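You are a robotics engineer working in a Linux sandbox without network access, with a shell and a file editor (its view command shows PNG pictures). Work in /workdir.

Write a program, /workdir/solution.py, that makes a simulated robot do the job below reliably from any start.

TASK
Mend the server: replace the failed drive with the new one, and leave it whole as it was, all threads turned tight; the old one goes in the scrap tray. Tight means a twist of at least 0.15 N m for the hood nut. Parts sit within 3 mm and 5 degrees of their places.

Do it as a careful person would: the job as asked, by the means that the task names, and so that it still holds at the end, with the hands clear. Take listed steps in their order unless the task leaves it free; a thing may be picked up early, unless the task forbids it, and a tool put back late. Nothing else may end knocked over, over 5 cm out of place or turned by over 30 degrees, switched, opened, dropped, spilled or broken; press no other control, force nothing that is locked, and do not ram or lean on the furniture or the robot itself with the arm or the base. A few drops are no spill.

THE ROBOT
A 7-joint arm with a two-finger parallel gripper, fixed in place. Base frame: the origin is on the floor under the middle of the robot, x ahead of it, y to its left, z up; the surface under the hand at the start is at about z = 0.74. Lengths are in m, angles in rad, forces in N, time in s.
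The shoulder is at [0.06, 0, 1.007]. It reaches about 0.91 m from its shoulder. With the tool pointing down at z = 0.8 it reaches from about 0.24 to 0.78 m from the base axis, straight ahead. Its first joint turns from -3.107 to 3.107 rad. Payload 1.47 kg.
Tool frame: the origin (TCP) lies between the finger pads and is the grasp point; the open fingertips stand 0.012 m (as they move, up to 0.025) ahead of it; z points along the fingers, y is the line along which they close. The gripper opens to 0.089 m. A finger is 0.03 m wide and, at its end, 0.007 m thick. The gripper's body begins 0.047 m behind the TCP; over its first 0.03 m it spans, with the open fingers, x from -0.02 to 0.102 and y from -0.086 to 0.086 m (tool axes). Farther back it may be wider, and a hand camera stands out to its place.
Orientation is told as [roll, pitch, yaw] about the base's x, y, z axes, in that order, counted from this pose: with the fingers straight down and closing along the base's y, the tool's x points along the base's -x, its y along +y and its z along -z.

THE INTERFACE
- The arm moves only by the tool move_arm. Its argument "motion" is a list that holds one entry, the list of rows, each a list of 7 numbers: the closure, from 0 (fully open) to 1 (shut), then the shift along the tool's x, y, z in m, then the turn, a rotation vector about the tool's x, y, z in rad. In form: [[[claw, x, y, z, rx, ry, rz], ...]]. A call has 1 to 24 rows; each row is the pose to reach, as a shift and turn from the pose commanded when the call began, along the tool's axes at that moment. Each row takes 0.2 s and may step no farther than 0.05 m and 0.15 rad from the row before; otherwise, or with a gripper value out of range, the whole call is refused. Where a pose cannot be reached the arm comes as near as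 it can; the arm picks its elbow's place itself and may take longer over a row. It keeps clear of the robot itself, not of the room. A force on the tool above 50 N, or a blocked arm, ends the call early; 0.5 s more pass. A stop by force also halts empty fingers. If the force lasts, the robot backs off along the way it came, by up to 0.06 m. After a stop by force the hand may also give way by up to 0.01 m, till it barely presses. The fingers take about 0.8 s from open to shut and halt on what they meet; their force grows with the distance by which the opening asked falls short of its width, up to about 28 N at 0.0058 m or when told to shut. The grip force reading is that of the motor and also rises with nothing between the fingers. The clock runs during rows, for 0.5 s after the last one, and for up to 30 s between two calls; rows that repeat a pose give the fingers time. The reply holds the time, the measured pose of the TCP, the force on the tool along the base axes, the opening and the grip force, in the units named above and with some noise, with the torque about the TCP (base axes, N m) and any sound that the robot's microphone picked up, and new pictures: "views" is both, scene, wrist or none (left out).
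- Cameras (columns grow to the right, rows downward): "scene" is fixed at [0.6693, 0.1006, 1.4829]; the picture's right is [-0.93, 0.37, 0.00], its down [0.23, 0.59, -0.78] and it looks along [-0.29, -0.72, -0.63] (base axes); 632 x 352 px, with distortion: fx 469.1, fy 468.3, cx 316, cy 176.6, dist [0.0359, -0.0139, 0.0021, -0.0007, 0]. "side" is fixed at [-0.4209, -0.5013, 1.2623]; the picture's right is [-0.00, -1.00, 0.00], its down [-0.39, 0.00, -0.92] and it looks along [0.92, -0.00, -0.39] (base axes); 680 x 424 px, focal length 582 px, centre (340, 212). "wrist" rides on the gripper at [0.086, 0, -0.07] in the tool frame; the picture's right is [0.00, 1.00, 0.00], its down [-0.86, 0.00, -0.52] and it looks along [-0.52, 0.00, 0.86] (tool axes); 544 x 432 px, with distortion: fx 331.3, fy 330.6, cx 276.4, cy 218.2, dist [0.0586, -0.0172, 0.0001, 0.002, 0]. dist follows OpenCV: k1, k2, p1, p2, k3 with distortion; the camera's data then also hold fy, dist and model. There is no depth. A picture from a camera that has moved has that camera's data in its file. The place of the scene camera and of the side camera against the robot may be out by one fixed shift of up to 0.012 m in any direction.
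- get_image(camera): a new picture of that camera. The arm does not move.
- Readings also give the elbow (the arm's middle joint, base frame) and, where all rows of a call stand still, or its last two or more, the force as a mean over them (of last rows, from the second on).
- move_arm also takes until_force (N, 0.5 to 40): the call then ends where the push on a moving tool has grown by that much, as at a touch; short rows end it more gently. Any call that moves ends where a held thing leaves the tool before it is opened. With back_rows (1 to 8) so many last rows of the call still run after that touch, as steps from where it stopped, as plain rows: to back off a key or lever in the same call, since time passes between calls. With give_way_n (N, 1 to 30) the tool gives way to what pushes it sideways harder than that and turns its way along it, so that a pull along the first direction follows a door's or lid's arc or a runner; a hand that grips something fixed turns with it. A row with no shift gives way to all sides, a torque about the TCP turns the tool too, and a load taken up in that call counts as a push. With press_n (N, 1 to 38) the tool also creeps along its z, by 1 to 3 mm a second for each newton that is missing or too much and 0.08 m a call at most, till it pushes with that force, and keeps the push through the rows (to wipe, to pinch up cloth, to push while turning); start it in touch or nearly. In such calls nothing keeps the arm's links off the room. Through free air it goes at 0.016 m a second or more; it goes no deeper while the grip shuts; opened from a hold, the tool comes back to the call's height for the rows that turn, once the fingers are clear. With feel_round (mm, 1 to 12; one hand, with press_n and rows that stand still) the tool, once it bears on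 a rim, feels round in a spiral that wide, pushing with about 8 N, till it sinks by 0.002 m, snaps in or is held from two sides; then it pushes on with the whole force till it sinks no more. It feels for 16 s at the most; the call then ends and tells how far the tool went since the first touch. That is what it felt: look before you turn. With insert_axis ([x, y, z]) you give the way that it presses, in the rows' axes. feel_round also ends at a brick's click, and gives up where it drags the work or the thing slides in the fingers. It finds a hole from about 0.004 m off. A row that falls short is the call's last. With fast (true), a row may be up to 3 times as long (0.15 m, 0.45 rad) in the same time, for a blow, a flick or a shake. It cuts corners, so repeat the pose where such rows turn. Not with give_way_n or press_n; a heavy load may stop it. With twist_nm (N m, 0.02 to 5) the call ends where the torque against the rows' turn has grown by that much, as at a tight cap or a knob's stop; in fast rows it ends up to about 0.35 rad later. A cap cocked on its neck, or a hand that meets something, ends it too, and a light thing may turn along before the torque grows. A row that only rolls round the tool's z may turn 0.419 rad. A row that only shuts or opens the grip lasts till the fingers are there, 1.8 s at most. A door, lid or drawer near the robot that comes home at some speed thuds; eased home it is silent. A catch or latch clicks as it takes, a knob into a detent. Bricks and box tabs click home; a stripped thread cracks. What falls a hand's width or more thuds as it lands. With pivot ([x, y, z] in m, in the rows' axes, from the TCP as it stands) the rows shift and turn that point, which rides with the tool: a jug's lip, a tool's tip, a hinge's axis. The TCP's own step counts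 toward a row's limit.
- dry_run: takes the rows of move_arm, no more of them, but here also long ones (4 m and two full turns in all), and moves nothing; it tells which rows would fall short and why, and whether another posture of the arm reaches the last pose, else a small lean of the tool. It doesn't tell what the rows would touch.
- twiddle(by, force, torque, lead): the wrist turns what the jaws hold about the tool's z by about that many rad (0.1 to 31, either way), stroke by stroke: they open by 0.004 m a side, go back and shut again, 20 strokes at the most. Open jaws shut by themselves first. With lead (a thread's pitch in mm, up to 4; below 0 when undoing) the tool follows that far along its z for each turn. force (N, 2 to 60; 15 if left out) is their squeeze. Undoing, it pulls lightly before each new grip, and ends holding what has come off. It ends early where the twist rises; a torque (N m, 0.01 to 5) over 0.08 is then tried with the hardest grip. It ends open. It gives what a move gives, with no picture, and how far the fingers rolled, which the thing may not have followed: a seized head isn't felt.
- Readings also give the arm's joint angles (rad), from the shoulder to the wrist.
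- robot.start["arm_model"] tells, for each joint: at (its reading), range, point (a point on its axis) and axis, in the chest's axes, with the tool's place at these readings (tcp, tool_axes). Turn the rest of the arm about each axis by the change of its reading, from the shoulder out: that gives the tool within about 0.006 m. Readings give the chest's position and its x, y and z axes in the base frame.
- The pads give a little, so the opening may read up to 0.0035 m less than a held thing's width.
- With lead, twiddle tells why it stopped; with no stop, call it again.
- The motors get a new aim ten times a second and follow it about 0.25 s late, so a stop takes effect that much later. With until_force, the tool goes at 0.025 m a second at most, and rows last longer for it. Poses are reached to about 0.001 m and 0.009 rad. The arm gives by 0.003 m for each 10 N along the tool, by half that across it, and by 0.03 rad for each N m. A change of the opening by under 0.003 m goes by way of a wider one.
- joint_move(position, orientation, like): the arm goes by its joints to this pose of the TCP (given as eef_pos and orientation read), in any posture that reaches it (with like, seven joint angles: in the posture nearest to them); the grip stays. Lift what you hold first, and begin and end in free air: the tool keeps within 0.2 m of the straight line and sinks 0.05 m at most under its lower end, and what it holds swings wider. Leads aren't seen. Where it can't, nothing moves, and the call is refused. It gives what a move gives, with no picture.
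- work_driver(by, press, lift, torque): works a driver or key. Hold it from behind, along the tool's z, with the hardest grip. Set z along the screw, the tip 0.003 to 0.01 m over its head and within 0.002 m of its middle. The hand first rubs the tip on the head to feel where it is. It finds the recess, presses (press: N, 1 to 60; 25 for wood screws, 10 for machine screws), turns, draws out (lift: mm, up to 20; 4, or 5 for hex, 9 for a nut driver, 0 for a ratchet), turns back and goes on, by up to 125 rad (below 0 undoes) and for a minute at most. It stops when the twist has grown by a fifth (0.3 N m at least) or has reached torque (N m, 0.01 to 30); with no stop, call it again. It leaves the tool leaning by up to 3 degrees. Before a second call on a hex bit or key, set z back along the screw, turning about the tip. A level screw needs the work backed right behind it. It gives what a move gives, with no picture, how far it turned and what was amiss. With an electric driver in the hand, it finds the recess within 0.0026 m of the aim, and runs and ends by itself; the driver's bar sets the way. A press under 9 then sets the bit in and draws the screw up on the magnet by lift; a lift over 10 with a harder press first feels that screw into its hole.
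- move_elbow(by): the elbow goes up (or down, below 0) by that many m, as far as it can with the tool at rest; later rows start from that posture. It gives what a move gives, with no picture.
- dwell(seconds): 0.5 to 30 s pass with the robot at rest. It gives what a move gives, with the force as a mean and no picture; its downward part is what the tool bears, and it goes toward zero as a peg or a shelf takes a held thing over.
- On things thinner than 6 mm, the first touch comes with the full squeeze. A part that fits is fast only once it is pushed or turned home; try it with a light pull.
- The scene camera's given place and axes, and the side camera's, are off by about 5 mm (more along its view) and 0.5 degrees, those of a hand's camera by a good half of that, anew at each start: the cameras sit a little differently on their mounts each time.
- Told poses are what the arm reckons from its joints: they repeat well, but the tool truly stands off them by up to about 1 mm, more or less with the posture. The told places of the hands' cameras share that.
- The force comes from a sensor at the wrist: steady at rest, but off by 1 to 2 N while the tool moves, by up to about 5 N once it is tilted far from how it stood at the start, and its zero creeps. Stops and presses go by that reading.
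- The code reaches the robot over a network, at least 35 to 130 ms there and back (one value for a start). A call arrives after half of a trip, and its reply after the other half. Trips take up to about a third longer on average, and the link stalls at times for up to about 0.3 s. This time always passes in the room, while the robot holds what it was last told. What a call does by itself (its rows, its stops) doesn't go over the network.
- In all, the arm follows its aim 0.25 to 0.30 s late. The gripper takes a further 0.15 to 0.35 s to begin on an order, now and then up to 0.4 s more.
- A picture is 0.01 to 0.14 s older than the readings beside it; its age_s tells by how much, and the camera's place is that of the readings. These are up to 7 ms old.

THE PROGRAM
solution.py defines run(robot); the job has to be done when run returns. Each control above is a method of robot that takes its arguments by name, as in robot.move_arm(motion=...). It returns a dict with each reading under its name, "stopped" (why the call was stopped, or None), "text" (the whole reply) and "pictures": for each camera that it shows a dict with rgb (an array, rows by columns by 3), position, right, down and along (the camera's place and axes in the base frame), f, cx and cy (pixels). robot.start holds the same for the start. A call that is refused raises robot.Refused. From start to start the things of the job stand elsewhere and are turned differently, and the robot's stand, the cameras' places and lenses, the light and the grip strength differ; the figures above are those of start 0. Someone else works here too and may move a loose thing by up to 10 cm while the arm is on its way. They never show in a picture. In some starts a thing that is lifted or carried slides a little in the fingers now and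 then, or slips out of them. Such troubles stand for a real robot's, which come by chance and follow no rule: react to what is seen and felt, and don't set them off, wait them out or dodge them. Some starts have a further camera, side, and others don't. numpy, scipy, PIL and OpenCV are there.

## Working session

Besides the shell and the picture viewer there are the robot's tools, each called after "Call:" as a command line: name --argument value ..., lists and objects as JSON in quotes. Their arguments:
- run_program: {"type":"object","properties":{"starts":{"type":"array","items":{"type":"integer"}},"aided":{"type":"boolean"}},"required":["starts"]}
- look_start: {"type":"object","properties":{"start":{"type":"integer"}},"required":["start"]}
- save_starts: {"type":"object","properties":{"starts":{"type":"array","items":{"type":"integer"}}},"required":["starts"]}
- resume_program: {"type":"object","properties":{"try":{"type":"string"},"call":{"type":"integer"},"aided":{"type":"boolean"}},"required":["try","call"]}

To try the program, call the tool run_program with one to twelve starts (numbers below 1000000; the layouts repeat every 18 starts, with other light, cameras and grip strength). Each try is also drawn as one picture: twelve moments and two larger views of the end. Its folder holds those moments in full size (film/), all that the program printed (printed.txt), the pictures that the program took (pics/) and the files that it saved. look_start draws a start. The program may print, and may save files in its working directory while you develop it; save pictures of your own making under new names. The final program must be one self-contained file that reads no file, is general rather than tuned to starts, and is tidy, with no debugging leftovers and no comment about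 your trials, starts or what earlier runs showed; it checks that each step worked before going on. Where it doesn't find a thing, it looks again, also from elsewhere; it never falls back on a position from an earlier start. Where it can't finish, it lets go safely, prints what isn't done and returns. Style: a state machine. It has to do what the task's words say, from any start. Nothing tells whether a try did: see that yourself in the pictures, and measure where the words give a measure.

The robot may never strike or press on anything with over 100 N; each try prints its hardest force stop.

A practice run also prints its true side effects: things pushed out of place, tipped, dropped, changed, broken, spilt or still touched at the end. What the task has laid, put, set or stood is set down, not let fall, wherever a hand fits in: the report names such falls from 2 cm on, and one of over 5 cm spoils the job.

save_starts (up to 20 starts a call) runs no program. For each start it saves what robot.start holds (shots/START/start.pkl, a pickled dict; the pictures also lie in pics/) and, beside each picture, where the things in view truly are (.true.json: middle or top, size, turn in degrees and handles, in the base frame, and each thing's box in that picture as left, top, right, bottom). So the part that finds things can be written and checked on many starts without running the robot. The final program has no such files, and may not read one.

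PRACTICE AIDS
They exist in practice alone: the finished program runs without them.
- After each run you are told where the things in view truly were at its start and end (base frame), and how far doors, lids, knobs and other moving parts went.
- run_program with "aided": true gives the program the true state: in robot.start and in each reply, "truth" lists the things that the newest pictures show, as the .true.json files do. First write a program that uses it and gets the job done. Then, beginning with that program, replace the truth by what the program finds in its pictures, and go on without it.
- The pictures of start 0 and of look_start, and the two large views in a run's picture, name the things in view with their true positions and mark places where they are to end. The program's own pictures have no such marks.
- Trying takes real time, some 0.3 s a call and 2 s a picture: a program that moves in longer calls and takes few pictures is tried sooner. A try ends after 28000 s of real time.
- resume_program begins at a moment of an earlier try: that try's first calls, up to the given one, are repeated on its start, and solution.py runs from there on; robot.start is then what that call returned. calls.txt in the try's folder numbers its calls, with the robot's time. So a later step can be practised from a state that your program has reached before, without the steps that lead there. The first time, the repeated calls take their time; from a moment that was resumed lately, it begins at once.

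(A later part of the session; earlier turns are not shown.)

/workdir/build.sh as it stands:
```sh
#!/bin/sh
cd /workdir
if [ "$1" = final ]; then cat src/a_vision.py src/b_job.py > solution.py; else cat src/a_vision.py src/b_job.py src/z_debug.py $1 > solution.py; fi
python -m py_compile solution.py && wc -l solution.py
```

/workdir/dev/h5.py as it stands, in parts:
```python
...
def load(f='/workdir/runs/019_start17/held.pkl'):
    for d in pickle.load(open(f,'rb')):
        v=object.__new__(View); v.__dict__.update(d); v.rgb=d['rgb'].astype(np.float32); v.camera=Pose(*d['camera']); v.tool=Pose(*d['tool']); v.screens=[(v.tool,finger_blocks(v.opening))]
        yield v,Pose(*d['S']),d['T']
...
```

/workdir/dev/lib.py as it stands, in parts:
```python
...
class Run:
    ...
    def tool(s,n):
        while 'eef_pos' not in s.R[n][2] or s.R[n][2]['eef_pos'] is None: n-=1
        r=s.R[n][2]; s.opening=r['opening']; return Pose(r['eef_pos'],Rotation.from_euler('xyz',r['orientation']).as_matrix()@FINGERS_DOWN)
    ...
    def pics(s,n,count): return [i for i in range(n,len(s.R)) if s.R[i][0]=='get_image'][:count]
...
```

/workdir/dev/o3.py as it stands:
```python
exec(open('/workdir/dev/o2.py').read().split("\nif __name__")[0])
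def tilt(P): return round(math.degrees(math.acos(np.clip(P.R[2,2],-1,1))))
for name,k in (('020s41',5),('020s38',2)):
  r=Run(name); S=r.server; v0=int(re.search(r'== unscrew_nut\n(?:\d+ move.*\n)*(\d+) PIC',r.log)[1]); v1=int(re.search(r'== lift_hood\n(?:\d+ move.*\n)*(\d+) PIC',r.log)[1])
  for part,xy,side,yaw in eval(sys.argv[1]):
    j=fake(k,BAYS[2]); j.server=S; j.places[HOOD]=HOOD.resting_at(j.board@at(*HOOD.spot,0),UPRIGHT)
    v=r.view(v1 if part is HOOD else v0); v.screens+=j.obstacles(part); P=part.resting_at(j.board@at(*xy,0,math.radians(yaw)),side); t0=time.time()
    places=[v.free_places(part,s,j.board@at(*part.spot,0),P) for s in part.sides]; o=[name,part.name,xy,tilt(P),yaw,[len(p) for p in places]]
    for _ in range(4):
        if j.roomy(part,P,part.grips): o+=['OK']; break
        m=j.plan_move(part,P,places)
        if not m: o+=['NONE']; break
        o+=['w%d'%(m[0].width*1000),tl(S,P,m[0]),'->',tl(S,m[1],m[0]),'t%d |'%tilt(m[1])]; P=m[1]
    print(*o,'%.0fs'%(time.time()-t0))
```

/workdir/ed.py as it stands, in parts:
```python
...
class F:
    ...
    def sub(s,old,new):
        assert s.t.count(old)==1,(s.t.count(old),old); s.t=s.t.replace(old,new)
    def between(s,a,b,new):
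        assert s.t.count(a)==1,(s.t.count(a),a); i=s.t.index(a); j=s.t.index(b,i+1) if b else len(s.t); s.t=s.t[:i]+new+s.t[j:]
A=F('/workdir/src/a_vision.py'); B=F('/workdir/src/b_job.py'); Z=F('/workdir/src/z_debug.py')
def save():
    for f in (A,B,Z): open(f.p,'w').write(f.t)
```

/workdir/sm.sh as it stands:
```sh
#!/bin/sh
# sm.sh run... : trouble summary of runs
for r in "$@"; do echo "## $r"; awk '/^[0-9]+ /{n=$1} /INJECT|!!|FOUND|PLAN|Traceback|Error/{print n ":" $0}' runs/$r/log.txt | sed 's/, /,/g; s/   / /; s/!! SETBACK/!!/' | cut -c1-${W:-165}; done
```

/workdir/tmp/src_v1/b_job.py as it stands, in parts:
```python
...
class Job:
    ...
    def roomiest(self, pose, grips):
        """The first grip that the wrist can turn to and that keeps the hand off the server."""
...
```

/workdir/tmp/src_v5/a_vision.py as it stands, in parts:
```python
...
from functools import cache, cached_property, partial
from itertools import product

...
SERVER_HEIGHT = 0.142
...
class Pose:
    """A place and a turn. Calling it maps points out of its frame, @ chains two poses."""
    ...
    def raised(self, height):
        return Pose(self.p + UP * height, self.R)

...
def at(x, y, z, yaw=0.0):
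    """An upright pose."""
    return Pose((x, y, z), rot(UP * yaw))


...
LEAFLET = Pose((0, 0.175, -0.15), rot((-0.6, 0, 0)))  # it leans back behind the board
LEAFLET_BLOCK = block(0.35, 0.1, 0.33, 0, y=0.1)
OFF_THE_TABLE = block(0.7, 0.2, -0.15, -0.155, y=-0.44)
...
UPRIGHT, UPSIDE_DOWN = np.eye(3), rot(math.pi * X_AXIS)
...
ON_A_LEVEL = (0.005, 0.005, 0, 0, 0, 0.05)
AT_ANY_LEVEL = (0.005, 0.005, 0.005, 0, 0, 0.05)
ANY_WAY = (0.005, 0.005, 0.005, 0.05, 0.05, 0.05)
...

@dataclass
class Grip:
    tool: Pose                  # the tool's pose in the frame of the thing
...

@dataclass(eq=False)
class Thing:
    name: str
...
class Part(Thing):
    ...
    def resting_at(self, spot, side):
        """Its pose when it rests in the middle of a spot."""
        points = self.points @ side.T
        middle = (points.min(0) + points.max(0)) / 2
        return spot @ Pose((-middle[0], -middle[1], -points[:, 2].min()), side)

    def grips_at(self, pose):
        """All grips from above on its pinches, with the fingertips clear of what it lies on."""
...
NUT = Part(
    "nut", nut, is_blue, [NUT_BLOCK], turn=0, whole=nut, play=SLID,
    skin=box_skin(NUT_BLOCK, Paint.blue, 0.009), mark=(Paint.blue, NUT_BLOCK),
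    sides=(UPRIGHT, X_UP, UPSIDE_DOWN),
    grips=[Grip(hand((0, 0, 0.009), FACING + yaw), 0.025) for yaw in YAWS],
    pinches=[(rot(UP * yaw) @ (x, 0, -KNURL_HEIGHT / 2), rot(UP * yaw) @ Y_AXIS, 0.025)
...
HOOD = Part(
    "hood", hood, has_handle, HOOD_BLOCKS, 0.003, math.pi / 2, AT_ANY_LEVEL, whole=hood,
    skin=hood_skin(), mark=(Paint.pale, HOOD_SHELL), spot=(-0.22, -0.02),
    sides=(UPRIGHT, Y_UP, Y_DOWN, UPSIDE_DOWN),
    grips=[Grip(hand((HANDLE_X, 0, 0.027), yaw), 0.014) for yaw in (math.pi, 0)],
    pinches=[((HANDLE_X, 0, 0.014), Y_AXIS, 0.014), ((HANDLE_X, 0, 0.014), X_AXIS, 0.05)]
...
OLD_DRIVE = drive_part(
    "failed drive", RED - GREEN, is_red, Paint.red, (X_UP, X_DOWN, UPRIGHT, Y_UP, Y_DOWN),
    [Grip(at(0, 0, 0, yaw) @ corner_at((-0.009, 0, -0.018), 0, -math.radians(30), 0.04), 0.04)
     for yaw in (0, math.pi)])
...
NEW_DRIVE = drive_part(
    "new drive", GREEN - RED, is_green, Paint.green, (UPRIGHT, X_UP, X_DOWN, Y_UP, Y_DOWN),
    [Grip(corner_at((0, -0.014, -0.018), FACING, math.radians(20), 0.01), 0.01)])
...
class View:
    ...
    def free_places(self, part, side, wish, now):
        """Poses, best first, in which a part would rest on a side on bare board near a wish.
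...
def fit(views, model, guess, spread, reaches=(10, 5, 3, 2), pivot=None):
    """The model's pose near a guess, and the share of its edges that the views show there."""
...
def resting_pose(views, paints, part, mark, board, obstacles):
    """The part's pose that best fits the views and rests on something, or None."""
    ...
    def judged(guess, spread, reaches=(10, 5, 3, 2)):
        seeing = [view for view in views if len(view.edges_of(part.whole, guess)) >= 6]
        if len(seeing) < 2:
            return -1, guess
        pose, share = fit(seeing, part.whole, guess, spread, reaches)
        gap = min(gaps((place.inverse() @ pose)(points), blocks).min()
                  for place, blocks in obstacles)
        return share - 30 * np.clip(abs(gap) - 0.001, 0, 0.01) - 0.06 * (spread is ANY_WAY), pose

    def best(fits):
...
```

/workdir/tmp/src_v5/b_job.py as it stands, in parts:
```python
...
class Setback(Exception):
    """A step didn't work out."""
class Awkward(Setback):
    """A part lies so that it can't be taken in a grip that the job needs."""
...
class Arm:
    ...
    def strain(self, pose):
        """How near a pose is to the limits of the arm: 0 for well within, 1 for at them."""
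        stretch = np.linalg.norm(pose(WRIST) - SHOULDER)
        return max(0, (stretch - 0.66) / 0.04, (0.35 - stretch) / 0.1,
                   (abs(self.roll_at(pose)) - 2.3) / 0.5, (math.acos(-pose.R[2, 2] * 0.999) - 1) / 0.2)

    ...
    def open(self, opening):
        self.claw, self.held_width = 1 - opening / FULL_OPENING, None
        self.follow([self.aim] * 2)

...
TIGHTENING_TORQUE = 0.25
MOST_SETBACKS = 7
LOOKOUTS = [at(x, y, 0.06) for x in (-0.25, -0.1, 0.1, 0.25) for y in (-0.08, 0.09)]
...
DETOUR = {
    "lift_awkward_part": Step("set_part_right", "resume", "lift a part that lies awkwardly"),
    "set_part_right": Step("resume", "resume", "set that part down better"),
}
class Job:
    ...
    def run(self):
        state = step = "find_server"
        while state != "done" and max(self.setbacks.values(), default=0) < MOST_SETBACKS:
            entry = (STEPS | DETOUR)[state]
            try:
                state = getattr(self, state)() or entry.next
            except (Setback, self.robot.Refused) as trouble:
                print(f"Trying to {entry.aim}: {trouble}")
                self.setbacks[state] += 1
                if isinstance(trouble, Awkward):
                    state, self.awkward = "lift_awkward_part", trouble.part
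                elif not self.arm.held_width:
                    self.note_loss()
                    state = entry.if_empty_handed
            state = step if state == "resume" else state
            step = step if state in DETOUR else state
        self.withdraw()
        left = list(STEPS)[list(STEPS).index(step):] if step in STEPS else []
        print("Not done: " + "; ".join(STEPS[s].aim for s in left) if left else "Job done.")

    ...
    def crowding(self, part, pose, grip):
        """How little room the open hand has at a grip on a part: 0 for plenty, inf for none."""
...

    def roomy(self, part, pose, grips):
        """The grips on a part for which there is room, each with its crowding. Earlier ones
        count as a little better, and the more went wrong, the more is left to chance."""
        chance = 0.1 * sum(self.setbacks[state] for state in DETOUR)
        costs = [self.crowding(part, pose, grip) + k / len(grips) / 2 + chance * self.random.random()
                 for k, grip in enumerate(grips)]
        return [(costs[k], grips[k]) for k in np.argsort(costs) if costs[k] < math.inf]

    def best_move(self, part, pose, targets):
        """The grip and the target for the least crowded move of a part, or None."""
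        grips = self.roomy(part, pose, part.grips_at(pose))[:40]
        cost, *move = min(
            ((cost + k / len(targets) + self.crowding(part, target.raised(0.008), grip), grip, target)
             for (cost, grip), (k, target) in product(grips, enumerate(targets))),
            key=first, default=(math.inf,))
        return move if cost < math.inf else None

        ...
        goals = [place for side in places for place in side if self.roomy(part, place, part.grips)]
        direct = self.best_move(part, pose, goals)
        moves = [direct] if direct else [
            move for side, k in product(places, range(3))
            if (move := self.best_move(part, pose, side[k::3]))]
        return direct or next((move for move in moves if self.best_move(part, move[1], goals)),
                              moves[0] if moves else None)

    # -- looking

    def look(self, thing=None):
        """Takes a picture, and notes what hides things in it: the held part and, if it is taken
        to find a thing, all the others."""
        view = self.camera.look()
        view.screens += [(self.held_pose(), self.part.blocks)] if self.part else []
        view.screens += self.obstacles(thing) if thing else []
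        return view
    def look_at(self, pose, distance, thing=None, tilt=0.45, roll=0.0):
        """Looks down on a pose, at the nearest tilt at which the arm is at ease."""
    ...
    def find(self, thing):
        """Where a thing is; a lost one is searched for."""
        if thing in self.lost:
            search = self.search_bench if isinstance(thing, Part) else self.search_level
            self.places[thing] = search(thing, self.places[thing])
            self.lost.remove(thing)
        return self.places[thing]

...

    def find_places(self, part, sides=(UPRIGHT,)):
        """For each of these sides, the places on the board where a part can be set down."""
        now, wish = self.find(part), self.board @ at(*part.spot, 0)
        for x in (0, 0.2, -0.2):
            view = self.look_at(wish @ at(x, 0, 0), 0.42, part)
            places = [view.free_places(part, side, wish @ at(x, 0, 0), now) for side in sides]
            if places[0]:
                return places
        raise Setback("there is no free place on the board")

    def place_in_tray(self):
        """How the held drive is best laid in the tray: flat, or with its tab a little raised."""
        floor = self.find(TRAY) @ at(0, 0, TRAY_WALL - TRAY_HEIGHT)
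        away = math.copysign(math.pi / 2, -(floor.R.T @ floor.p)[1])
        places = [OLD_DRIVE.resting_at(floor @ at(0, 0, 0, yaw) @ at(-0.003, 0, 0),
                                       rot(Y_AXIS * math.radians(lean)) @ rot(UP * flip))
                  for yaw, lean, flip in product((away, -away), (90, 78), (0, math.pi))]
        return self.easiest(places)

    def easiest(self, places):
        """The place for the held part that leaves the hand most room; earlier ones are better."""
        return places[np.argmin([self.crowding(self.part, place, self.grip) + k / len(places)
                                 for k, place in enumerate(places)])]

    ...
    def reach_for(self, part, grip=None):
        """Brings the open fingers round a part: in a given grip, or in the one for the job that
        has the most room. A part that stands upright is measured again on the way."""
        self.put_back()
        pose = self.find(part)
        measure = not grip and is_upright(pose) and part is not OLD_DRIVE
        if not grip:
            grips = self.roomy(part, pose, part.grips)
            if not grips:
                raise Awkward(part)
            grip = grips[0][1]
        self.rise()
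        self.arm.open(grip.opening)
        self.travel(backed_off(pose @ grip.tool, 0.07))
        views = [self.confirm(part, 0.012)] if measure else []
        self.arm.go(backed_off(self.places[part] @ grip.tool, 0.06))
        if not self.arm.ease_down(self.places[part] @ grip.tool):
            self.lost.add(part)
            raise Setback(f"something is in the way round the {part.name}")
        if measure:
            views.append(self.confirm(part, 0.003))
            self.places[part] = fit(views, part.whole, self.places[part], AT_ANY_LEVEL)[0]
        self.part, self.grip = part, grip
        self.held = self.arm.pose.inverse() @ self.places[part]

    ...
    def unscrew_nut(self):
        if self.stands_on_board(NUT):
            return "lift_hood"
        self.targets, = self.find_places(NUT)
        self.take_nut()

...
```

View /workdir/runs/022_start203/film.png

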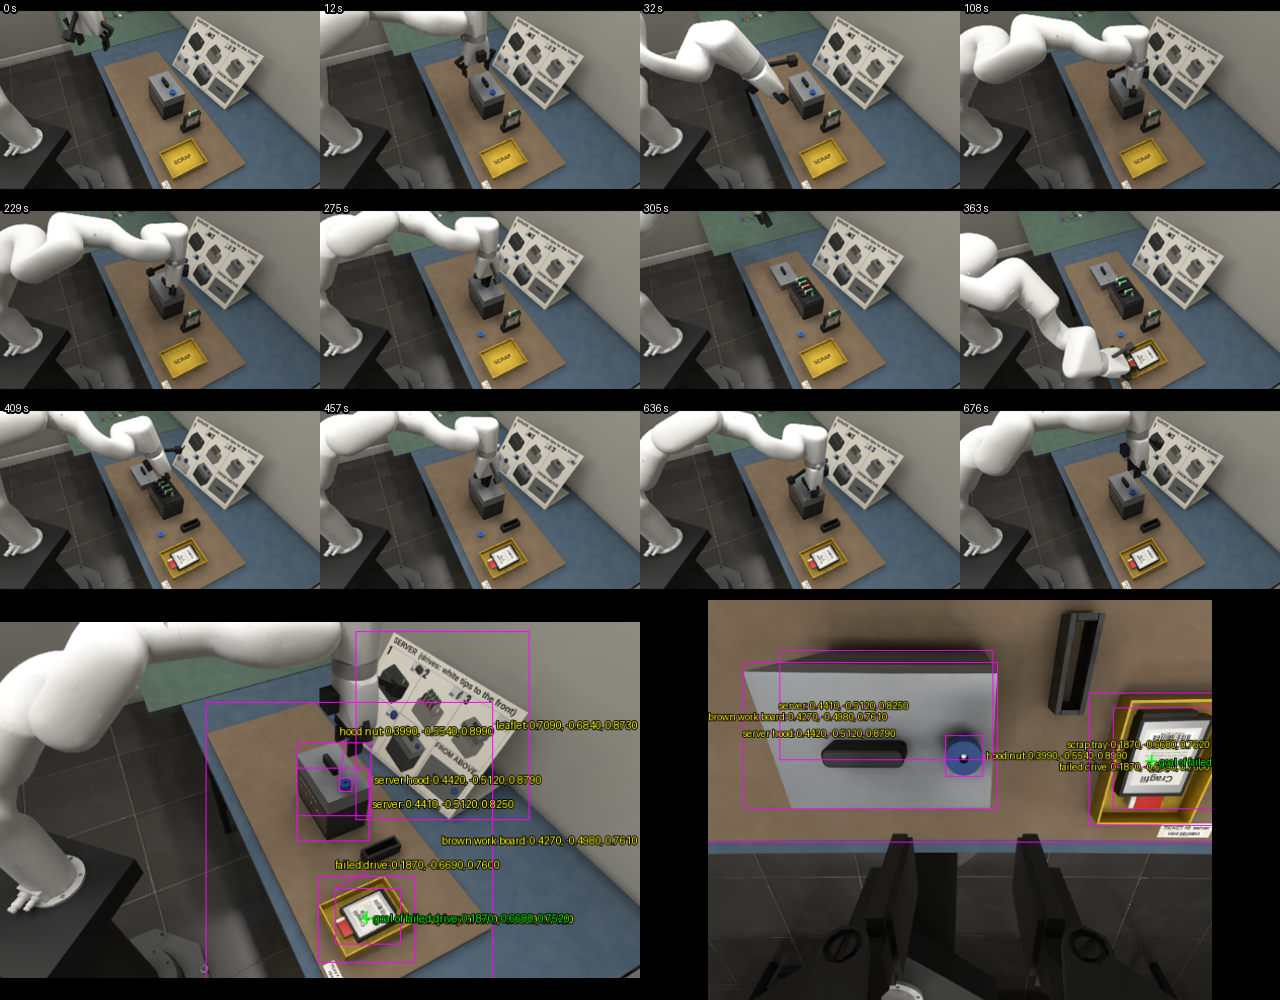

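```bash
cd /workdir && cat dev/o2.py && cat tmp/inject.py tmp/exp_inj.py && cat ed.py && ./sm.sh 021_start47 021_start48 | head -60
```

```text
exec(open('/workdir/dev/o1.py').read().split("if __name__")[0])
import warnings; warnings.simplefilter('ignore')
def tl(S,P,g): T=S.inverse()@P@g.tool; return '(%d,%d)'%(math.degrees(T.yaw),math.degrees(math.asin(-T.R[2,0])))
if __name__=='__main__':
  print(len(OLD_DRIVE.grips))
  for k in (0,1,2,6,11,16):
    j=fake(k,BAYS[2]); S=j.server; j.places[NUT]=NUT.resting_at(j.board@at(*NUT.spot,0),UPRIGHT); j.places[HOOD]=HOOD.resting_at(j.board@at(*HOOD.spot,0),UPRIGHT); j.part=OLD_DRIVE
    o=[k,'bay',[OLD_DRIVE.grips.index(g) if 0 else [i for i,x in enumerate(OLD_DRIVE.grips) if x is g][0] for c,g in j.roomy(OLD_DRIVE,S@j.bay,OLD_DRIVE.grips)[:3]]]
    for g in OLD_DRIVE.grips[:18]:
        j.grip=g; P=j.place_in_tray(); o+=['%.1f'%j.crowding(OLD_DRIVE,P,g)+tl(S,P,g)]
    print(*o)
  r=Run('020s41'); S=r.server
  for n,part in ((int(re.search(r'== unscrew_nut\n(?:\d+ move.*\n)*(\d+) PIC',r.log)[1]),NUT),(int(re.search(r'== lift_hood\n(?:\d+ move.*\n)*(\d+) PIC',r.log)[1]),HOOD),(146,OLD_DRIVE)):
    n=r.pics(n,1)[0]; v=r.view(n); j=fake(41%18,BAYS[2]); j.server=S; v.screens+=j.obstacles(part)
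    for side in part.sides[:3]:
        t0=time.time(); L=v.free_places(part,side,j.board@at(*part.spot,0),j.places.get(part,S)); print(part.name,len(L),'%.1fs'%(time.time()-t0),[np.round(vec(S.inverse()@P))[[0,1,5]].astype(int).tolist() for P in L[:3]+L[-1:]])

# ---- injected drops: _PLAN maps a state name to the carried distance at which the fingers open
_PLAN = {}; _CUR = {'state': None, 'dist': 0.0}
_move0 = Arm.move
def _move(self, poses, **o):
    job = _JOB[0]
    if not self.held_width: _CUR['dist'] = 0.0
    key = job.part and (job.part.name, 'back' if (job.part in (NUT, HOOD) and job.bay) else 'out')
    if key in _PLAN and self.held_width and 'press_n' not in o:
        P = np.array([self.aim.p] + [p.p for p in poses]); d = _CUR['dist'] + np.cumsum(np.linalg.norm(np.diff(P, axis=0), axis=1))
        if d[-1] > _PLAN[key]:
            k = int(np.argmax(d > _PLAN[key])); _log('   INJECT', key, round(_PLAN.pop(key), 3), _vec(job.server.inverse() @ poses[k] @ job.held))
            c = 1 - (self.held_width + 0.007) / FULL_OPENING
            rows = [[c if i >= max(k - 1, 0) else self.claw, *self.aim.nudge_to(p).tolist()] for i, p in enumerate(poses[:k + 3])]
            self.robot.move_arm(motion=[rows]); 
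            return self.note(self.robot.move_arm(motion=[[[1.0, 0, 0, 0, 0, 0, 0]] * 3]))
        _CUR['dist'] = d[-1]
    return _move0(self, poses, **o)
Arm.move = _move
def _truth(job, names):
    for t in _REC[-1][2].get('truth', []):
        if t['name'] in names:
            c = job.server.inverse()(t['centre'])
            if t['name'] == 'drive' and abs(c[1]) < 0.003 and abs(c[2] + 0.068) < 0.003: continue
            _log('   TRUTH', t['name'], np.round(c * 1000).tolist(), 'yaw', round(t['yaw'] - math.degrees(job.server.yaw)), 'tilt', t.get('tilt'))
def _rng(robot): return np.random.default_rng(int(robot.start['pictures']['wrist']['rgb'].astype(np.int64).sum()))
_LEN = {'nut': .33, 'hood': .45, 'failed drive': .66, 'new drive': .42}

_run0 = run
def run(robot):
    g = _rng(robot); keys = [('nut', 'out'), ('hood', 'out'), ('failed drive', 'out'), ('new drive', 'out'), ('hood', 'back'), ('nut', 'back')]
    for k in g.permutation(6)[:2]: _PLAN[keys[k]] = g.uniform(0.04, _LEN[keys[k][0]])
    print({'%s %s' % k: round(v, 2) for k, v in _PLAN.items()})
    _run0(robot)
"""tiny edit helper: from ed import *; A.sub(old,new); B.sub(...); save()"""
class F:
    def __init__(s,p): s.p=p; s.t=open(p).read()
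    def sub(s,old,new):
        assert s.t.count(old)==1,(s.t.count(old),old); s.t=s.t.replace(old,new)
    def between(s,a,b,new):
        assert s.t.count(a)==1,(s.t.count(a),a); i=s.t.index(a); j=s.t.index(b,i+1) if b else len(s.t); s.t=s.t[:i]+new+s.t[j:]
A=F('/workdir/src/a_vision.py'); B=F('/workdir/src/b_job.py'); Z=F('/workdir/src/z_debug.py')
def save():
    for f in (A,B,Z): open(f.p,'w').write(f.t)
## 021_start47
39:!! park_nut the part isn't in the fingers
51: FOUND nut 0.84 tilt 0 yaw -89 [151,-100,-131] ('err',[-1,0,2],'true tilt',0)
142: INJECT ('hood','back') 0.108 [-220.7,-19.0,7.6,-0.1,0.0,-0.0]
144:!! fetch_hood the part isn't in the fingers
156: FOUND hood 1.00 tilt 0 yaw 0 [-223,-19,-110] ('err',[0,0,2],'true tilt',0)
168:!! fetch_hood the part isn't in the fingers
180: FOUND hood 1.00 tilt 0 yaw 0 [-225,-19,-109] ('err',[0,0,2],'true tilt',0)
216: INJECT ('nut','back') 0.22 [120.6,-67.7,68.2,0.2,-0.2,-49.8]
218:!! start_nut the part isn't in the fingers
229: FOUND nut 0.97 tilt 180 yaw -90 [127,-14,-132] ('err',[-1,0,1],'true tilt',180)
229:!! fetch_nut the nut lies awkwardly
231: PLAN [36,36,36] ('w',0.025,'pick','yaw 179 tilt 14','place','yaw 179 tilt 14',[150.0,-100.0,-142.0],180,'mid') 7s
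245:!! set_part_right the part isn't in the fingers
256: FOUND nut 0.95 tilt 180 yaw 0 [154,-101,-132] ('err',[0,0,1],'true tilt',180)
256:!! fetch_nut the nut lies awkwardly
258: PLAN [36,36,36] ('w',0.025,'pick','yaw 0 tilt 0','place','yaw -90 tilt 0',[150.0,-100.0,-142.0],180,'mid') 20s
288: FOUND nut 0.93 tilt 180 yaw -119 [150,-100,-132] ('err',[0,1,2],'true tilt',180)
288:!! fetch_nut the nut lies awkwardly
290: PLAN [36,36,36] ('w',0.025,'pick','yaw -89 tilt 0','place','yaw -150 tilt 0',[150.0,-100.0,-142.0],180,'mid') 16s
320: FOUND nut 0.95 tilt 180 yaw -119 [149,-100,-132] ('err',[0,0,1],'true tilt',180)
320:!! fetch_nut the nut lies awkwardly
322: PLAN [36,36,36] ('w',0.025,'pick','yaw -149 tilt 0','place','yaw 150 tilt 0',[150.0,-100.0,-142.0],180,'mid') 12s
332:!! lift_awkward_part the part isn't in the fingers
343: FOUND nut 0.95 tilt 180 yaw -119 [148,-101,-132] ('err',[0,0,1],'true tilt',180)
343:!! fetch_nut the nut lies awkwardly
345: PLAN [36,36,36] ('w',0.025,'pick','yaw -149 tilt 14','place','yaw 150 tilt 14',[150.0,-100.0,-142.0],180,'mid') 16s
375: FOUND nut 0.94 tilt 180 yaw 60 [150,-100,-131] ('err',[0,1,2],'true tilt',180)
375:!! fetch_nut the nut lies awkwardly
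377: PLAN [36,36,36] ('w',0.025,'pick','yaw -119 tilt -54','place','yaw 120 tilt 34',[145.0,-92.0,-129.0],90,'mid') 19s
414: FOUND nut 0.81 tilt 90 yaw 120 [155,-93,-131] ('err',[-1,0,-1],'true tilt',90)
414:!! fetch_nut the nut lies awkwardly
## 021_start48
62: INJECT ('hood','out') 0.361 [-220.0,-19.9,30.0,0.0,-0.0,-0.1]
64:!! park_hood the part isn't in the fingers
76: FOUND hood 0.99 tilt 0 yaw 0 [-220,-17,-109] ('err',[0,0,1],'true tilt',0)
171: INJECT ('nut','back') 0.18 [150.0,-99.9,58.8,-0.1,0.0,-62.0]
173:!! fetch_nut the part isn't in the fingers
185: FOUND nut 0.93 tilt 0 yaw -29 [181,-146,-134] ('err',[0,1,-2],'true tilt',180)
194:!! fetch_nut the nut isn't where it should be
204: FOUND nut 0.91 tilt 180 yaw -119 [180,-146,-131] ('err',[0,1,1],'true tilt',180)
204:!! fetch_nut the nut lies awkwardly
206: PLAN [36,36,36] ('w',0.025,'pick','yaw -119 tilt 14','place','yaw 180 tilt 14',[150.0,-100.0,-142.0],180,'mid') 20s
236: FOUND nut 0.95 tilt 180 yaw -59 [150,-100,-131] ('err',[0,1,1],'true tilt',180)
236:!! fetch_nut the nut lies awkwardly
238: PLAN [36,36,36] ('w',0.025,'pick','yaw -89 tilt 0','place','yaw 150 tilt 0',[150.0,-100.0,-142.0],180,'mid') 20s
268: FOUND nut 0.94 tilt 180 yaw -119 [149,-100,-130] ('err',[1,1,2],'true tilt',180)
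268:!! fetch_nut the nut lies awkwardly
270: PLAN [36,36,36] ('w',0.025,'pick','yaw -89 tilt 0','place','yaw -150 tilt 0',[150.0,-100.0,-142.0],180,'mid') 17s
301: FOUND nut 0.88 tilt 0 yaw 119 [149,-100,-133] ('err',[1,1,-1],'true tilt',180)
310:!! fetch_nut the nut isn't where it should be
320: FOUND nut 0.94 tilt 180 yaw -90 [149,-100,-130] ('err',[1,1,2],'true tilt',180)
320:!! fetch_nut the nut lies awkwardly
```

```bash
cd /workdir && cat > tmp/e1.py <<'EOF'
from ed import *
B.between("    def roomy(self, part, pose, grips):", "    # -- looking", '''    def roomiest(self, part, pose, grips):
        """The grip on a part that leaves the hand most room, or None; earlier ones are better."""
        costs = [self.crowding(part, pose, grip) + self.rank(k, grips) for k, grip in enumerate(grips)]
        return grips[np.argmin(costs)] if min(costs) < math.inf else None

    def rank(self, k, choices):
        """What a choice costs for its place in a list; the more detours, the more is by chance."""
        chance = 0.1 * sum(self.setbacks[state] for state in DETOUR)
        return k / len(choices) / 2 + chance * self.random.random()

    def best_move(self, part, pose, targets):
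        """The grip and the target for a move of a part with room at both ends, or None."""
        def possible():
            for rank, grip, target in sorted(pairs, key=first):
                if (cost := at_start(grip)) < math.inf:
                    cost += self.crowding(part, target.raised(0.008), grip)
                    if cost < math.inf:
                        yield rank + cost, grip, target

        at_start = cache(partial(self.crowding, part, pose))
        grips = [grip for grip in part.grips_at(pose) if self.arm.strain(pose @ grip.tool) < 1]
        pairs = [(self.rank(i, grips) + 2 * self.rank(k, targets), grip, target)
                 for (i, grip), (k, target) in product(enumerate(grips), enumerate(targets))
                 if target.R[2] @ grip.tool.R[:, 2] < -0.35]
        return min(islice(possible(), 150), key=first, default=[None])[1:] or None

    def plan_move(self, part, pose, places):
        """A move of a part to one of the places after which it can be taken as the job needs;
        else the first of two such moves; else any move; else None."""
        goals = [place for side in places for place in side
                 if self.roomiest(part, place, part.grips)]
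        move, any_move = self.best_move(part, pose, goals), None
        if move:
            return move
        for side in sorted(filter(None, places), key=lambda side: side[0].R[2] @ pose.R[2] > 0.9):
            for k in range(3):
                move = self.best_move(part, pose, side[k::3])
                if move and self.best_move(part, move[1], goals):
                    return move
                any_move = any_move or move
        return any_move

''')
B.sub('''            grips = self.roomy(part, pose, part.grips)
            if not grips:
                raise Awkward(part)
            grip = grips[0][1]
''','''            grip = self.roomiest(part, pose, part.grips)
            if not grip:
                raise Awkward(part)
''')
B.sub('''                self.setbacks[state] += 1
                if isinstance(trouble, Awkward):
                    state, self.awkward = "lift_awkward_part", trouble.part
                elif not self.arm.held_width:
''','''                if isinstance(trouble, Awkward):
                    state, self.awkward = "lift_awkward_part", trouble.part
                self.setbacks[state] += 1
                if not isinstance(trouble, Awkward) and not self.arm.held_width:
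''')
B.sub("MOST_SETBACKS = 7","MOST_SETBACKS = 10")
A.sub("from itertools import product","from itertools import islice, product")
A.sub("@dataclass\nclass Grip:","@dataclass(eq=False)\nclass Grip:")
Z.sub("self.roomy(part","self.roomiest(part")
save()
EOF
PYTHONPATH=. python tmp/e1.py && ./build.sh && sed -i 's/j.roomy(part,P,part.grips)/j.roomiest(part,P,part.grips)/' dev/o3.py && head -c 900 dev/lib.py && time python dev/o3.py "[(NUT,(0.15,-0.1),X_UP,20),(NUT,(0.15,-0.1),UPSIDE_DOWN,20),(NUT,(0.127,-0.014),UPSIDE_DOWN,20),(NUT,(0.0,-0.07),X_UP,20),(NUT,(0.0,-0.07),UPRIGHT,20),(NUT,(0.12,0.03),X_UP,20)]"
```

```text
1696 solution.py
import pickle,glob,re,sys,time
exec(open('/workdir/src/a_vision.py').read()+open('/workdir/src/b_job.py').read())
def unvec(v): return Pose(np.array(v[:3])/1000, Rotation.from_euler('xyz',v[3:],degrees=True).as_matrix())
def vec(P): return np.round(np.r_[P.p*1000,np.degrees(Rotation.from_matrix(P.R).as_euler('xyz'))],1).tolist()
class Run:
    def __init__(s,name):
        s.name=name; s.d='/workdir/runs/'+(name.replace('s','_start') if 'start' not in name else name)
        s.R=pickle.load(open(s.d+'/rec.pkl','rb')); s.log=open(s.d+'/log.txt').read()
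        m=re.findall(r'mount (\[.*?\]) server (\[.*?\])',s.log)[-1]; s.server=unvec(eval(m[1]))
        p=s.R[0][2]['pictures']['wrist']; s.told=s.tool(0).inverse()@Pose(p['position'],camera_axes(p)); s.mount=s.told@unvec(eval(m[0]))
        s.files=sorted(glob.glob(s.d+'/pics/*_wrist.png'))
    def tool(s,n):
        while 'eef_pos' not in020s41 nut (0.15, -0.1) 90 20 [36, 36, 36] w25 (-160,14) -> (-150,14) t90 | w25 (-150,-55) -> (120,34) t0 | OK 7s
020s41 nut (0.15, -0.1) 180 20 [36, 36, 36] w25 (-160,29) -> (-59,-60) t90 | w25 (120,14) -> (-150,14) t90 | w25 (-150,-55) -> (120,34) t0 | OK 12s
020s41 nut (0.127, -0.014) 180 20 [36, 36, 36] NONE 2s
020s41 nut (0.0, -0.07) 90 20 [36, 36, 36] NONE 2s
020s41 nut (0.0, -0.07) 0 20 [36, 36, 36] w25 (-100,-44) -> (-120,-44) t0 | OK 2s
020s41 nut (0.12, 0.03) 90 20 [36, 36, 36] NONE 2s
020s38 nut (0.15, -0.1) 90 20 [36, 36, 36] w25 (-160,14) -> (-150,14) t90 | w25 (-150,-61) -> (-180,27) t0 | OK 7s
020s38 nut (0.15, -0.1) 180 20 [36, 36, 36] w25 (-160,29) -> (-59,-59) t90 | w25 (120,14) -> (-150,14) t90 | w25 (-150,-61) -> (-180,27) t0 | OK 13s
020s38 nut (0.127, -0.014) 180 20 [36, 36, 36] NONE 2s
020s38 nut (0.0, -0.07) 90 20 [36, 36, 36] NONE 2s
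020s38 nut (0.0, -0.07) 0 20 [36, 36, 36] w25 (-100,-44) -> (-90,-44) t0 | OK 2s
020s38 nut (0.12, 0.03) 90 20 [36, 36, 36] NONE 2s
real	0m54.060s
user	0m54.076s
sys	0m0.116s
```

```bash
cd /workdir && cat > tmp/e1.py <<'EOF'
from ed import *
B.between("    def best_move(self, part, pose, targets):", "    # -- looking", '''    def moves(self, part, pose, targets):
        """The moves of a part to the targets with room at both ends: a cost, a grip, a target."""
        grips, at_start = part.grips_at(pose), cache(partial(self.crowding, part, pose))
        pairs = [(self.rank(i, grips) + 2 * self.rank(k, targets), grip, target)
                 for (i, grip), (k, target) in product(enumerate(grips), enumerate(targets))
                 if target.R[2] @ grip.tool.R[:, 2] < -0.35]
        for rank, grip, target in sorted(pairs, key=first):
            if at_start(grip) < math.inf:
                cost = rank + at_start(grip) + self.crowding(part, target.raised(0.008), grip)
                if cost < math.inf:
                    yield cost, grip, target

    def plan_move(self, part, pose, places):
        """The grip and the target for a move after which a part can be taken as the job needs;
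        else for the first of two such moves; else for any move; else None."""
        def best(targets):
            return min(islice(self.moves(part, pose, targets), 150), key=first, default=[0])[1:]

        goals = [place for place in places if self.roomiest(part, place, part.grips)]
        return (best(goals)
                or best([place for place in places if any(self.moves(part, pose, [place]))
                         and any(self.moves(part, place, goals))])
                or best(sorted(places, key=lambda place: place.R[2] @ pose.R[2] > 0.9)))

''')
B.between("    def find_places(self, part, sides=(UPRIGHT,)):", "    def place_in_tray", '''    def find_places(self, part, sides=(UPRIGHT,)):
        """The places on the board where a part can be set down on one of these sides."""
        now, wish = self.find(part), self.board @ at(*part.spot, 0)
        for x in (0, 0.2, -0.2):
            view = self.look_at(wish @ at(x, 0, 0), 0.42, part)
            places = [view.free_places(part, side, wish @ at(x, 0, 0), now) for side in sides]
            if places[0]:
                return sum(places, [])
        raise Setback("there is no free place on the board")

''')
B.t=B.t.replace("self.targets, = self.find_places","self.targets = self.find_places")
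Z.sub("[len(p) for p in places]","len(places)")
save()
EOF
PYTHONPATH=. python tmp/e1.py && ./build.sh && sed -i 's/places=\[v.free_places(part,s,j.board@at(\*part.spot,0),P) for s in part.sides\]/places=sum([v.free_places(part,s,j.board@at(*part.spot,0),P) for s in part.sides],[])/; s/\[len(p) for p in places\]/len(places)/' dev/o3.py && time python dev/o3.py "[(NUT,(0.15,-0.1),X_UP,20),(NUT,(0.15,-0.1),UPSIDE_DOWN,20),(NEW_DRIVE,(0.13,-0.12),X_UP,0),(NEW_DRIVE,(0.0,-0.11),X_DOWN,170),(NEW_DRIVE,(0.12,-0.1),X_DOWN,60),(NEW_DRIVE,(0.12,-0.1),Y_UP,80),(OLD_DRIVE,(0.0,-0.11),X_UP,10),(OLD_DRIVE,(0.12,-0.12),X_UP,90),(HOOD,(-0.22,0),UPSIDE_DOWN,10),(HOOD,(-0.22,0),Y_UP,10)]"
```

```text
1688 solution.py
020s41 nut (0.15, -0.1) 90 20 108 w25 (-160,14) -> (-150,14) t90 | w25 (-150,-55) -> (120,34) t0 | OK 9s
020s41 nut (0.15, -0.1) 180 20 108 w25 (-160,29) -> (-150,-60) t90 | w25 (-150,29) -> (-90,-60) t0 | OK 10s
020s41 new drive (0.13, -0.12) 90 0 160 w76 (0,29) -> (-90,-59) t0 | OK 1s
020s41 new drive (0.0, -0.11) 90 170 160 NONE 4s
020s41 new drive (0.12, -0.1) 90 60 160 w76 (-120,-14) -> (-90,-14) t90 | w76 (-90,29) -> (-120,-60) t0 | OK 5s
020s41 new drive (0.12, -0.1) 90 80 160 w17 (-10,-44) -> (150,44) t0 | OK 1s
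020s41 failed drive (0.0, -0.11) 90 10 160 OK 0s
020s41 failed drive (0.12, -0.12) 90 90 162 OK 0s
020s41 hood (-0.22, 0) 180 10 144 w2 (-80,-45) -> (0,44) t90 | w50 (0,-29) -> (29,60) t0 | OK 5s
020s41 hood (-0.22, 0) 90 10 144 w50 (-80,-29) -> (29,59) t0 | OK 1s
020s38 nut (0.15, -0.1) 90 20 108 w25 (-160,14) -> (-150,14) t90 | w25 (-150,-61) -> (-180,27) t0 | OK 11s
020s38 nut (0.15, -0.1) 180 20 108 w25 (-160,29) -> (-150,-59) t90 | w25 (-150,29) -> (-90,-59) t0 | OK 12s
020s38 new drive (0.13, -0.12) 90 0 156 w76 (0,29) -> (-90,-59) t0 | OK 1s
020s38 new drive (0.0, -0.11) 90 170 156 NONE 4s
020s38 new drive (0.12, -0.1) 90 60 156 w40 (-120,29) -> (-90,-59) t0 | OK 1s
020s38 new drive (0.12, -0.1) 90 80 156 w17 (-10,-54) -> (-119,34) t0 | OK 2s
020s38 failed drive (0.0, -0.11) 90 10 156 OK 0s
020s38 failed drive (0.12, -0.12) 90 90 156 OK 0s
020s38 hood (-0.22, 0) 180 10 144 w2 (-80,-44) -> (-60,44) t90 | w50 (-60,-29) -> (-30,59) t0 | OK 7s
020s38 hood (-0.22, 0) 90 10 144 w50 (-80,-29) -> (-30,59) t0 | OK 1s
real	1m16.248s
user	1m16.343s
sys	0m0.080s
```

```bash
cd /workdir && ls -t dev | head -20 && tail -n +12 dev/lib.py | cut -c1-260 && grep -l snap.pkl dev/* && ls runs/*/snap.pkl | wc -l
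```

```text
o3.py
o2.py
h6.py
h5.py
h4.py
p1.py
o1.py
lib.py
f1.py
f2.py
all.sh
m3.py
m2.py
m1.py
h3.py
h2.py
hood1.py
r1.py
u4.py
u3.py
    def tool(s,n):
        while 'eef_pos' not in s.R[n][2] or s.R[n][2]['eef_pos'] is None: n-=1
        r=s.R[n][2]; s.opening=r['opening']; return Pose(r['eef_pos'],Rotation.from_euler('xyz',r['orientation']).as_matrix()@FINGERS_DOWN)
    def view(s,n):
        k=sum('wrist' in x[2]['pictures'] for x in s.R[:n]); p=dict(s.R[n][2]['pictures']['wrist']); p['rgb']=cv2.imread(s.files[k])[...,::-1]
        t=Pose(s.tool(n).p,camera_axes(p)@s.told.R.T); return View(p,t@s.mount,t,s.opening)
    def pics(s,n,count): return [i for i in range(n,len(s.R)) if s.R[i][0]=='get_image'][:count]
    def truth(s,n,name): return [t for t in s.R[n][2].get('truth',[]) if t['name']==name]
    def seen(s,name):
        return s.server@unvec(eval(re.findall(r'see %s \d.\d\d (\[.*?\])'%name,s.log)[0]))
def image(v): return np.ascontiguousarray((255*(v.rgb/255)**0.75).astype(np.uint8)[...,::-1])
def crop(v,centre,pts=(),half=60,scale=3,col=(0,0,255)):
    c=v.project(np.array([centre]))[0]; M=np.array([[scale,0,scale*(half-c[0])],[0,scale,scale*(half-c[1])]])
    im=cv2.warpAffine(image(v),M,(round(2*half*scale),)*2,flags=cv2.INTER_CUBIC)
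    if len(pts):
        for q in v.project(np.array(pts))@M[:,:2].T+M[:,2]: cv2.circle(im,tuple(np.round(q*8).astype(int).tolist()),6,col,-1,cv2.LINE_AA,3)
    return im
def sheet(ims,cols,out='/workdir/tmp/a.png'):
    ims=[cv2.resize(i,ims[0].shape[1::-1]) for i in ims]
    while len(ims)%cols: ims.append(0*ims[0])
    cv2.imwrite(out,np.vstack([np.hstack(ims[i:i+cols]) for i in range(0,len(ims),cols)]))
```

```bash
cd /workdir && cat > dev/n1.py <<'EOF'
exec(open('/workdir/dev/lib.py').read())
import warnings; warnings.simplefilter('ignore')
PARTS={p.name:p for p in (NUT,HOOD,OLD_DRIVE,NEW_DRIVE)}
TN={'nut': ('hood nut', -0.009), 'hood': ('server hood', -0.01), 'failed drive': ('failed drive', -0.062), 'new drive': ('drive', -0.062)}
def tilt(P): return round(math.degrees(math.acos(np.clip(P.R[2,2],-1,1))))
def cases(name):
    for f in sorted(glob.glob('/workdir/runs/*/snap.pkl')):
        r=None
        for s in pickle.load(open(f,'rb')):
            if s['part']!=name: continue
            r=r or Run(f.split('/')[-2]); n=s['call']; pics=[i for i in range(n+1) if r.R[i][0]=='get_image'][-4:]; pics=pics[1:]+pics[:1]
            obs=[(Pose(p,R),b) for p,R,b in s['obstacles']]; views=[r.view(i) for i in pics]
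            for v in views: v.screens+=obs
            S=obs[0][0]; covers=[(S@LEAFLET,LEAFLET_BLOCK),(S,OFF_THE_TABLE)]
            T=[t for x in r.R[n-3:n+1] for t in x[2].get('truth',[]) if t['name']==TN[name][0]]
            T=sorted(T,key=lambda t:np.linalg.norm(t['centre']-s['mark']))[:1]
            yield r,n,views,[v.paints(s['shade'],covers) for v in views],s['mark'],S,obs,(T[0] if T else None)
if __name__=='__main__':
  for r,n,views,paints,mark,S,obs,T in cases('nut'):
    if not T: continue
    board=S.raised(-SERVER_HEIGHT); o=[r.name[:3]+'s'+r.name[9:],n,'true',T.get('tilt',0),'z%.1f'%(1000*(T['centre'][2]-board.p[2])),'board%.1f'%(board.p[2]*1000)]
    if T.get('tilt',0) not in (0,180): continue
    for side in (UPRIGHT,UPSIDE_DOWN):
        rest=NUT.resting_at(at(*T['centre'][:2],T['centre'][2]-0.009),side)
        for sp in (ON_A_LEVEL,AT_ANY_LEVEL):
            P,sh=fit(views,nut,rest,sp); o+=['%.2f'%sh+('' if sp is ON_A_LEVEL else '(%+.1f) |'%(1000*(P.p[2]-rest.p[2])))]
    print(*o)
EOF
python dev/n1.py
```

```text
020s36 213 true 0 z8.5 board748.5 0.90 0.90(-0.3) | 0.73 0.84(+5.0) |
020s37 46 true 0 z150.7 board748.3 0.86 0.86(+0.1) | 0.43 0.77(+5.3) |
020s37 203 true 0 z8.7 board748.3 0.83 0.83(+1.0) | 0.66 0.84(+6.1) |
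020s39 49 true 0 z9.2 board747.8 0.84 0.80(+1.5) | 0.60 0.79(+6.8) |
020s40 49 true 0 z9.2 board747.8 0.86 0.85(-0.1) | 0.71 0.81(+5.2) |
021s45 52 true 180 z9.4 board747.6 0.84 0.79(-2.4) | 0.89 0.92(+1.8) |
021s45 87 true 180 z9.4 board747.6 0.81 0.82(-2.0) | 0.87 0.91(+1.7) |
021s45 123 true 0 z9.4 board747.6 0.86 0.88(+2.7) | 0.68 0.85(+7.3) |
021s46 81 true 0 z8.2 board748.8 0.91 0.91(-0.1) | 0.80 0.83(+5.3) |
021s47 51 true 0 z8.8 board748.2 0.83 0.83(+1.8) | 0.66 0.83(+6.8) |
021s47 229 true 180 z8.8 board748.2 0.76 0.79(-3.3) | 0.94 0.96(+1.1) |
021s47 256 true 180 z8.8 board748.2 0.72 0.77(-3.3) | 0.90 0.95(+1.1) |
021s47 288 true 180 z8.8 board748.2 0.72 0.76(-2.4) | 0.90 0.93(+1.7) |
021s47 320 true 180 z8.8 board748.2 0.72 0.76(-3.2) | 0.91 0.95(+1.1) |
021s47 343 true 180 z8.8 board748.2 0.75 0.76(-3.0) | 0.90 0.94(+1.4) |
021s47 375 true 180 z8.8 board748.2 0.74 0.75(-2.7) | 0.89 0.94(+2.1) |
021s48 185 true 180 z10.0 board747.0 0.86 0.92(-2.3) | 0.90 0.95(+2.0) |
021s48 204 true 180 z10.0 board747.0 0.85 0.85(-3.1) | 0.89 0.90(+1.2) |
021s48 236 true 180 z10.0 board747.0 0.79 0.82(-2.8) | 0.93 0.94(+1.3) |
021s48 268 true 180 z10.0 board747.0 0.83 0.83(-2.6) | 0.88 0.93(+1.9) |
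021s48 301 true 180 z10.0 board747.0 0.87 0.85(-1.5) | 0.90 0.94(+2.2) |
021s48 320 true 180 z10.0 board747.0 0.84 0.85(-2.3) | 0.90 0.94(+1.7) |
021s49 48 true 0 z8.7 board748.3 0.90 0.90(-0.4) | 0.78 0.86(+4.9) |
```

```bash
cd /workdir && cat > tmp/e1.py <<'EOF'
from ed import *
A.sub('''        return share - 30 * np.clip(abs(gap) - 0.001, 0, 0.01) - 0.06 * (spread is ANY_WAY), pose
''','''        unsupported = np.clip(max(-gap, gap - 0.002), 0, 0.01)
        return share - 30 * unsupported - 0.06 * (spread is ANY_WAY), pose
''')
save()
EOF
PYTHONPATH=. python tmp/e1.py && ./build.sh && cat > dev/n2.py <<'EOF'
exec(open('/workdir/dev/n1.py').read().split("\nif __name__")[0])
for name in sys.argv[1:]:
  o=[]
  for r,n,views,paints,mark,S,obs,T in cases(name):
    if not T: continue
    P=resting_pose(views,paints,PARTS[name],mark,S.raised(-SERVER_HEIGHT),obs)
    e=np.linalg.norm(P((0,0,TN[name][1]))-T['centre'])*1000 if P else 999; t=tilt(P) if P else -1
    o.append('%.0f'%e if e<4 and abs(t-T.get('tilt',0))<6 else 'BAD(%s:%d e%.0f t%d/%s)'%(r.name,n,e,t,T.get('tilt',0)))
  print(name,*o)
EOF
(time python dev/n2.py nut) 2>&1 | grep -v '^$\|user\|sys' & python dev/n2.py hood "failed drive" "new drive"; wait
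```

```text
1689 solution.py
nut 1 1 1 2 1 2 2 3 1 1 2 1 1 2 1 2 2 2 2 2 2 2 2 2 1
real	2m13.364s
hood 2 BAD(020_start36:151 e999 t-1/48) BAD(020_start36:159 e999 t-1/48) 2 2 BAD(020_start38:176 e999 t-1/0) BAD(020_start38:182 e999 t-1/0) BAD(020_start38:193 e999 t-1/0) BAD(020_start38:204 e999 t-1/0) BAD(020_start38:211 e999 t-1/0) BAD(020_start38:217 e999 t-1/0) BAD(020_start38:227 e999 t-1/0) BAD(020_start38:239 e999 t-1/0) BAD(020_start38:246 e999 t-1/0) 2 2 2 2 2 2 2 1 2
failed drive 0 1 1 0 1
new drive 1 0 1 1 1
```

```bash
cd /workdir && ./sm.sh 020_start36 020_start38 | grep -i hood | cut -c1-130 | head -24
```

```text
138: INJECT ('hood','back') 0.263 [-126.2,-8.4,79.4,0.1,-0.1,0.1]
140:!! fit_hood the part isn't in the fingers
151: FOUND hood NONE 0.46 [-114,194,14] ('err',[111,-165,75],'true tilt',48)
159: FOUND hood NONE 0.20 [-36,286,-12] ('err',[121,-285,49],'true tilt',48)
167: FOUND hood 0.82 tilt 48 yaw 12 [-154,-1,-60] ('err',[1,1,1],'true tilt',48)
60: INJECT ('hood','out') 0.379 [-220.0,-20.0,-17.8,-0.0,0.0,-0.0]
62:!! park_hood the part isn't in the fingers
73: FOUND hood 1.00 tilt 0 yaw 2 [-214,-18,-110] ('err',[0,0,2],'true tilt',0)
166:!! fetch_hood the hood isn't where it should be
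176: FOUND hood NONE 0.36 [-203,205,-38] ('err',[101,-78,74],'true tilt',0)
182: FOUND hood NONE 0.29 [-289,-326,-142] ('err',[-213,358,-30],'true tilt',0)
193: FOUND hood NONE 0.20 [-118,-286,92] ('err',[-306,210,204],'true tilt',0)
204: FOUND hood NONE 0.51 [-128,205,92] ('err',[48,-131,204],'true tilt',0)
211: FOUND hood NONE 0.25 [72,-365,-142] ('err',[-496,131,-30],'true tilt',0)
217: FOUND hood NONE 0.67 [289,-69,-116] ('err',[-441,-232,-4],'true tilt',0)
227: FOUND hood NONE 0.31 [197,-365,-90] ('err',[-584,43,22],'true tilt',0)
229:!! fetch_hood the hood isn't to be seen
239: FOUND hood NONE 0.37 [-203,205,-12] ('err',[101,-78,100],'true tilt',0)
246: FOUND hood NONE 0.28 [-289,-326,-142] ('err',[-213,358,-30],'true tilt',0)
258: FOUND hood 1.00 tilt 0 yaw 2 [-187,79,-110] ('err',[0,0,2],'true tilt',0)
```

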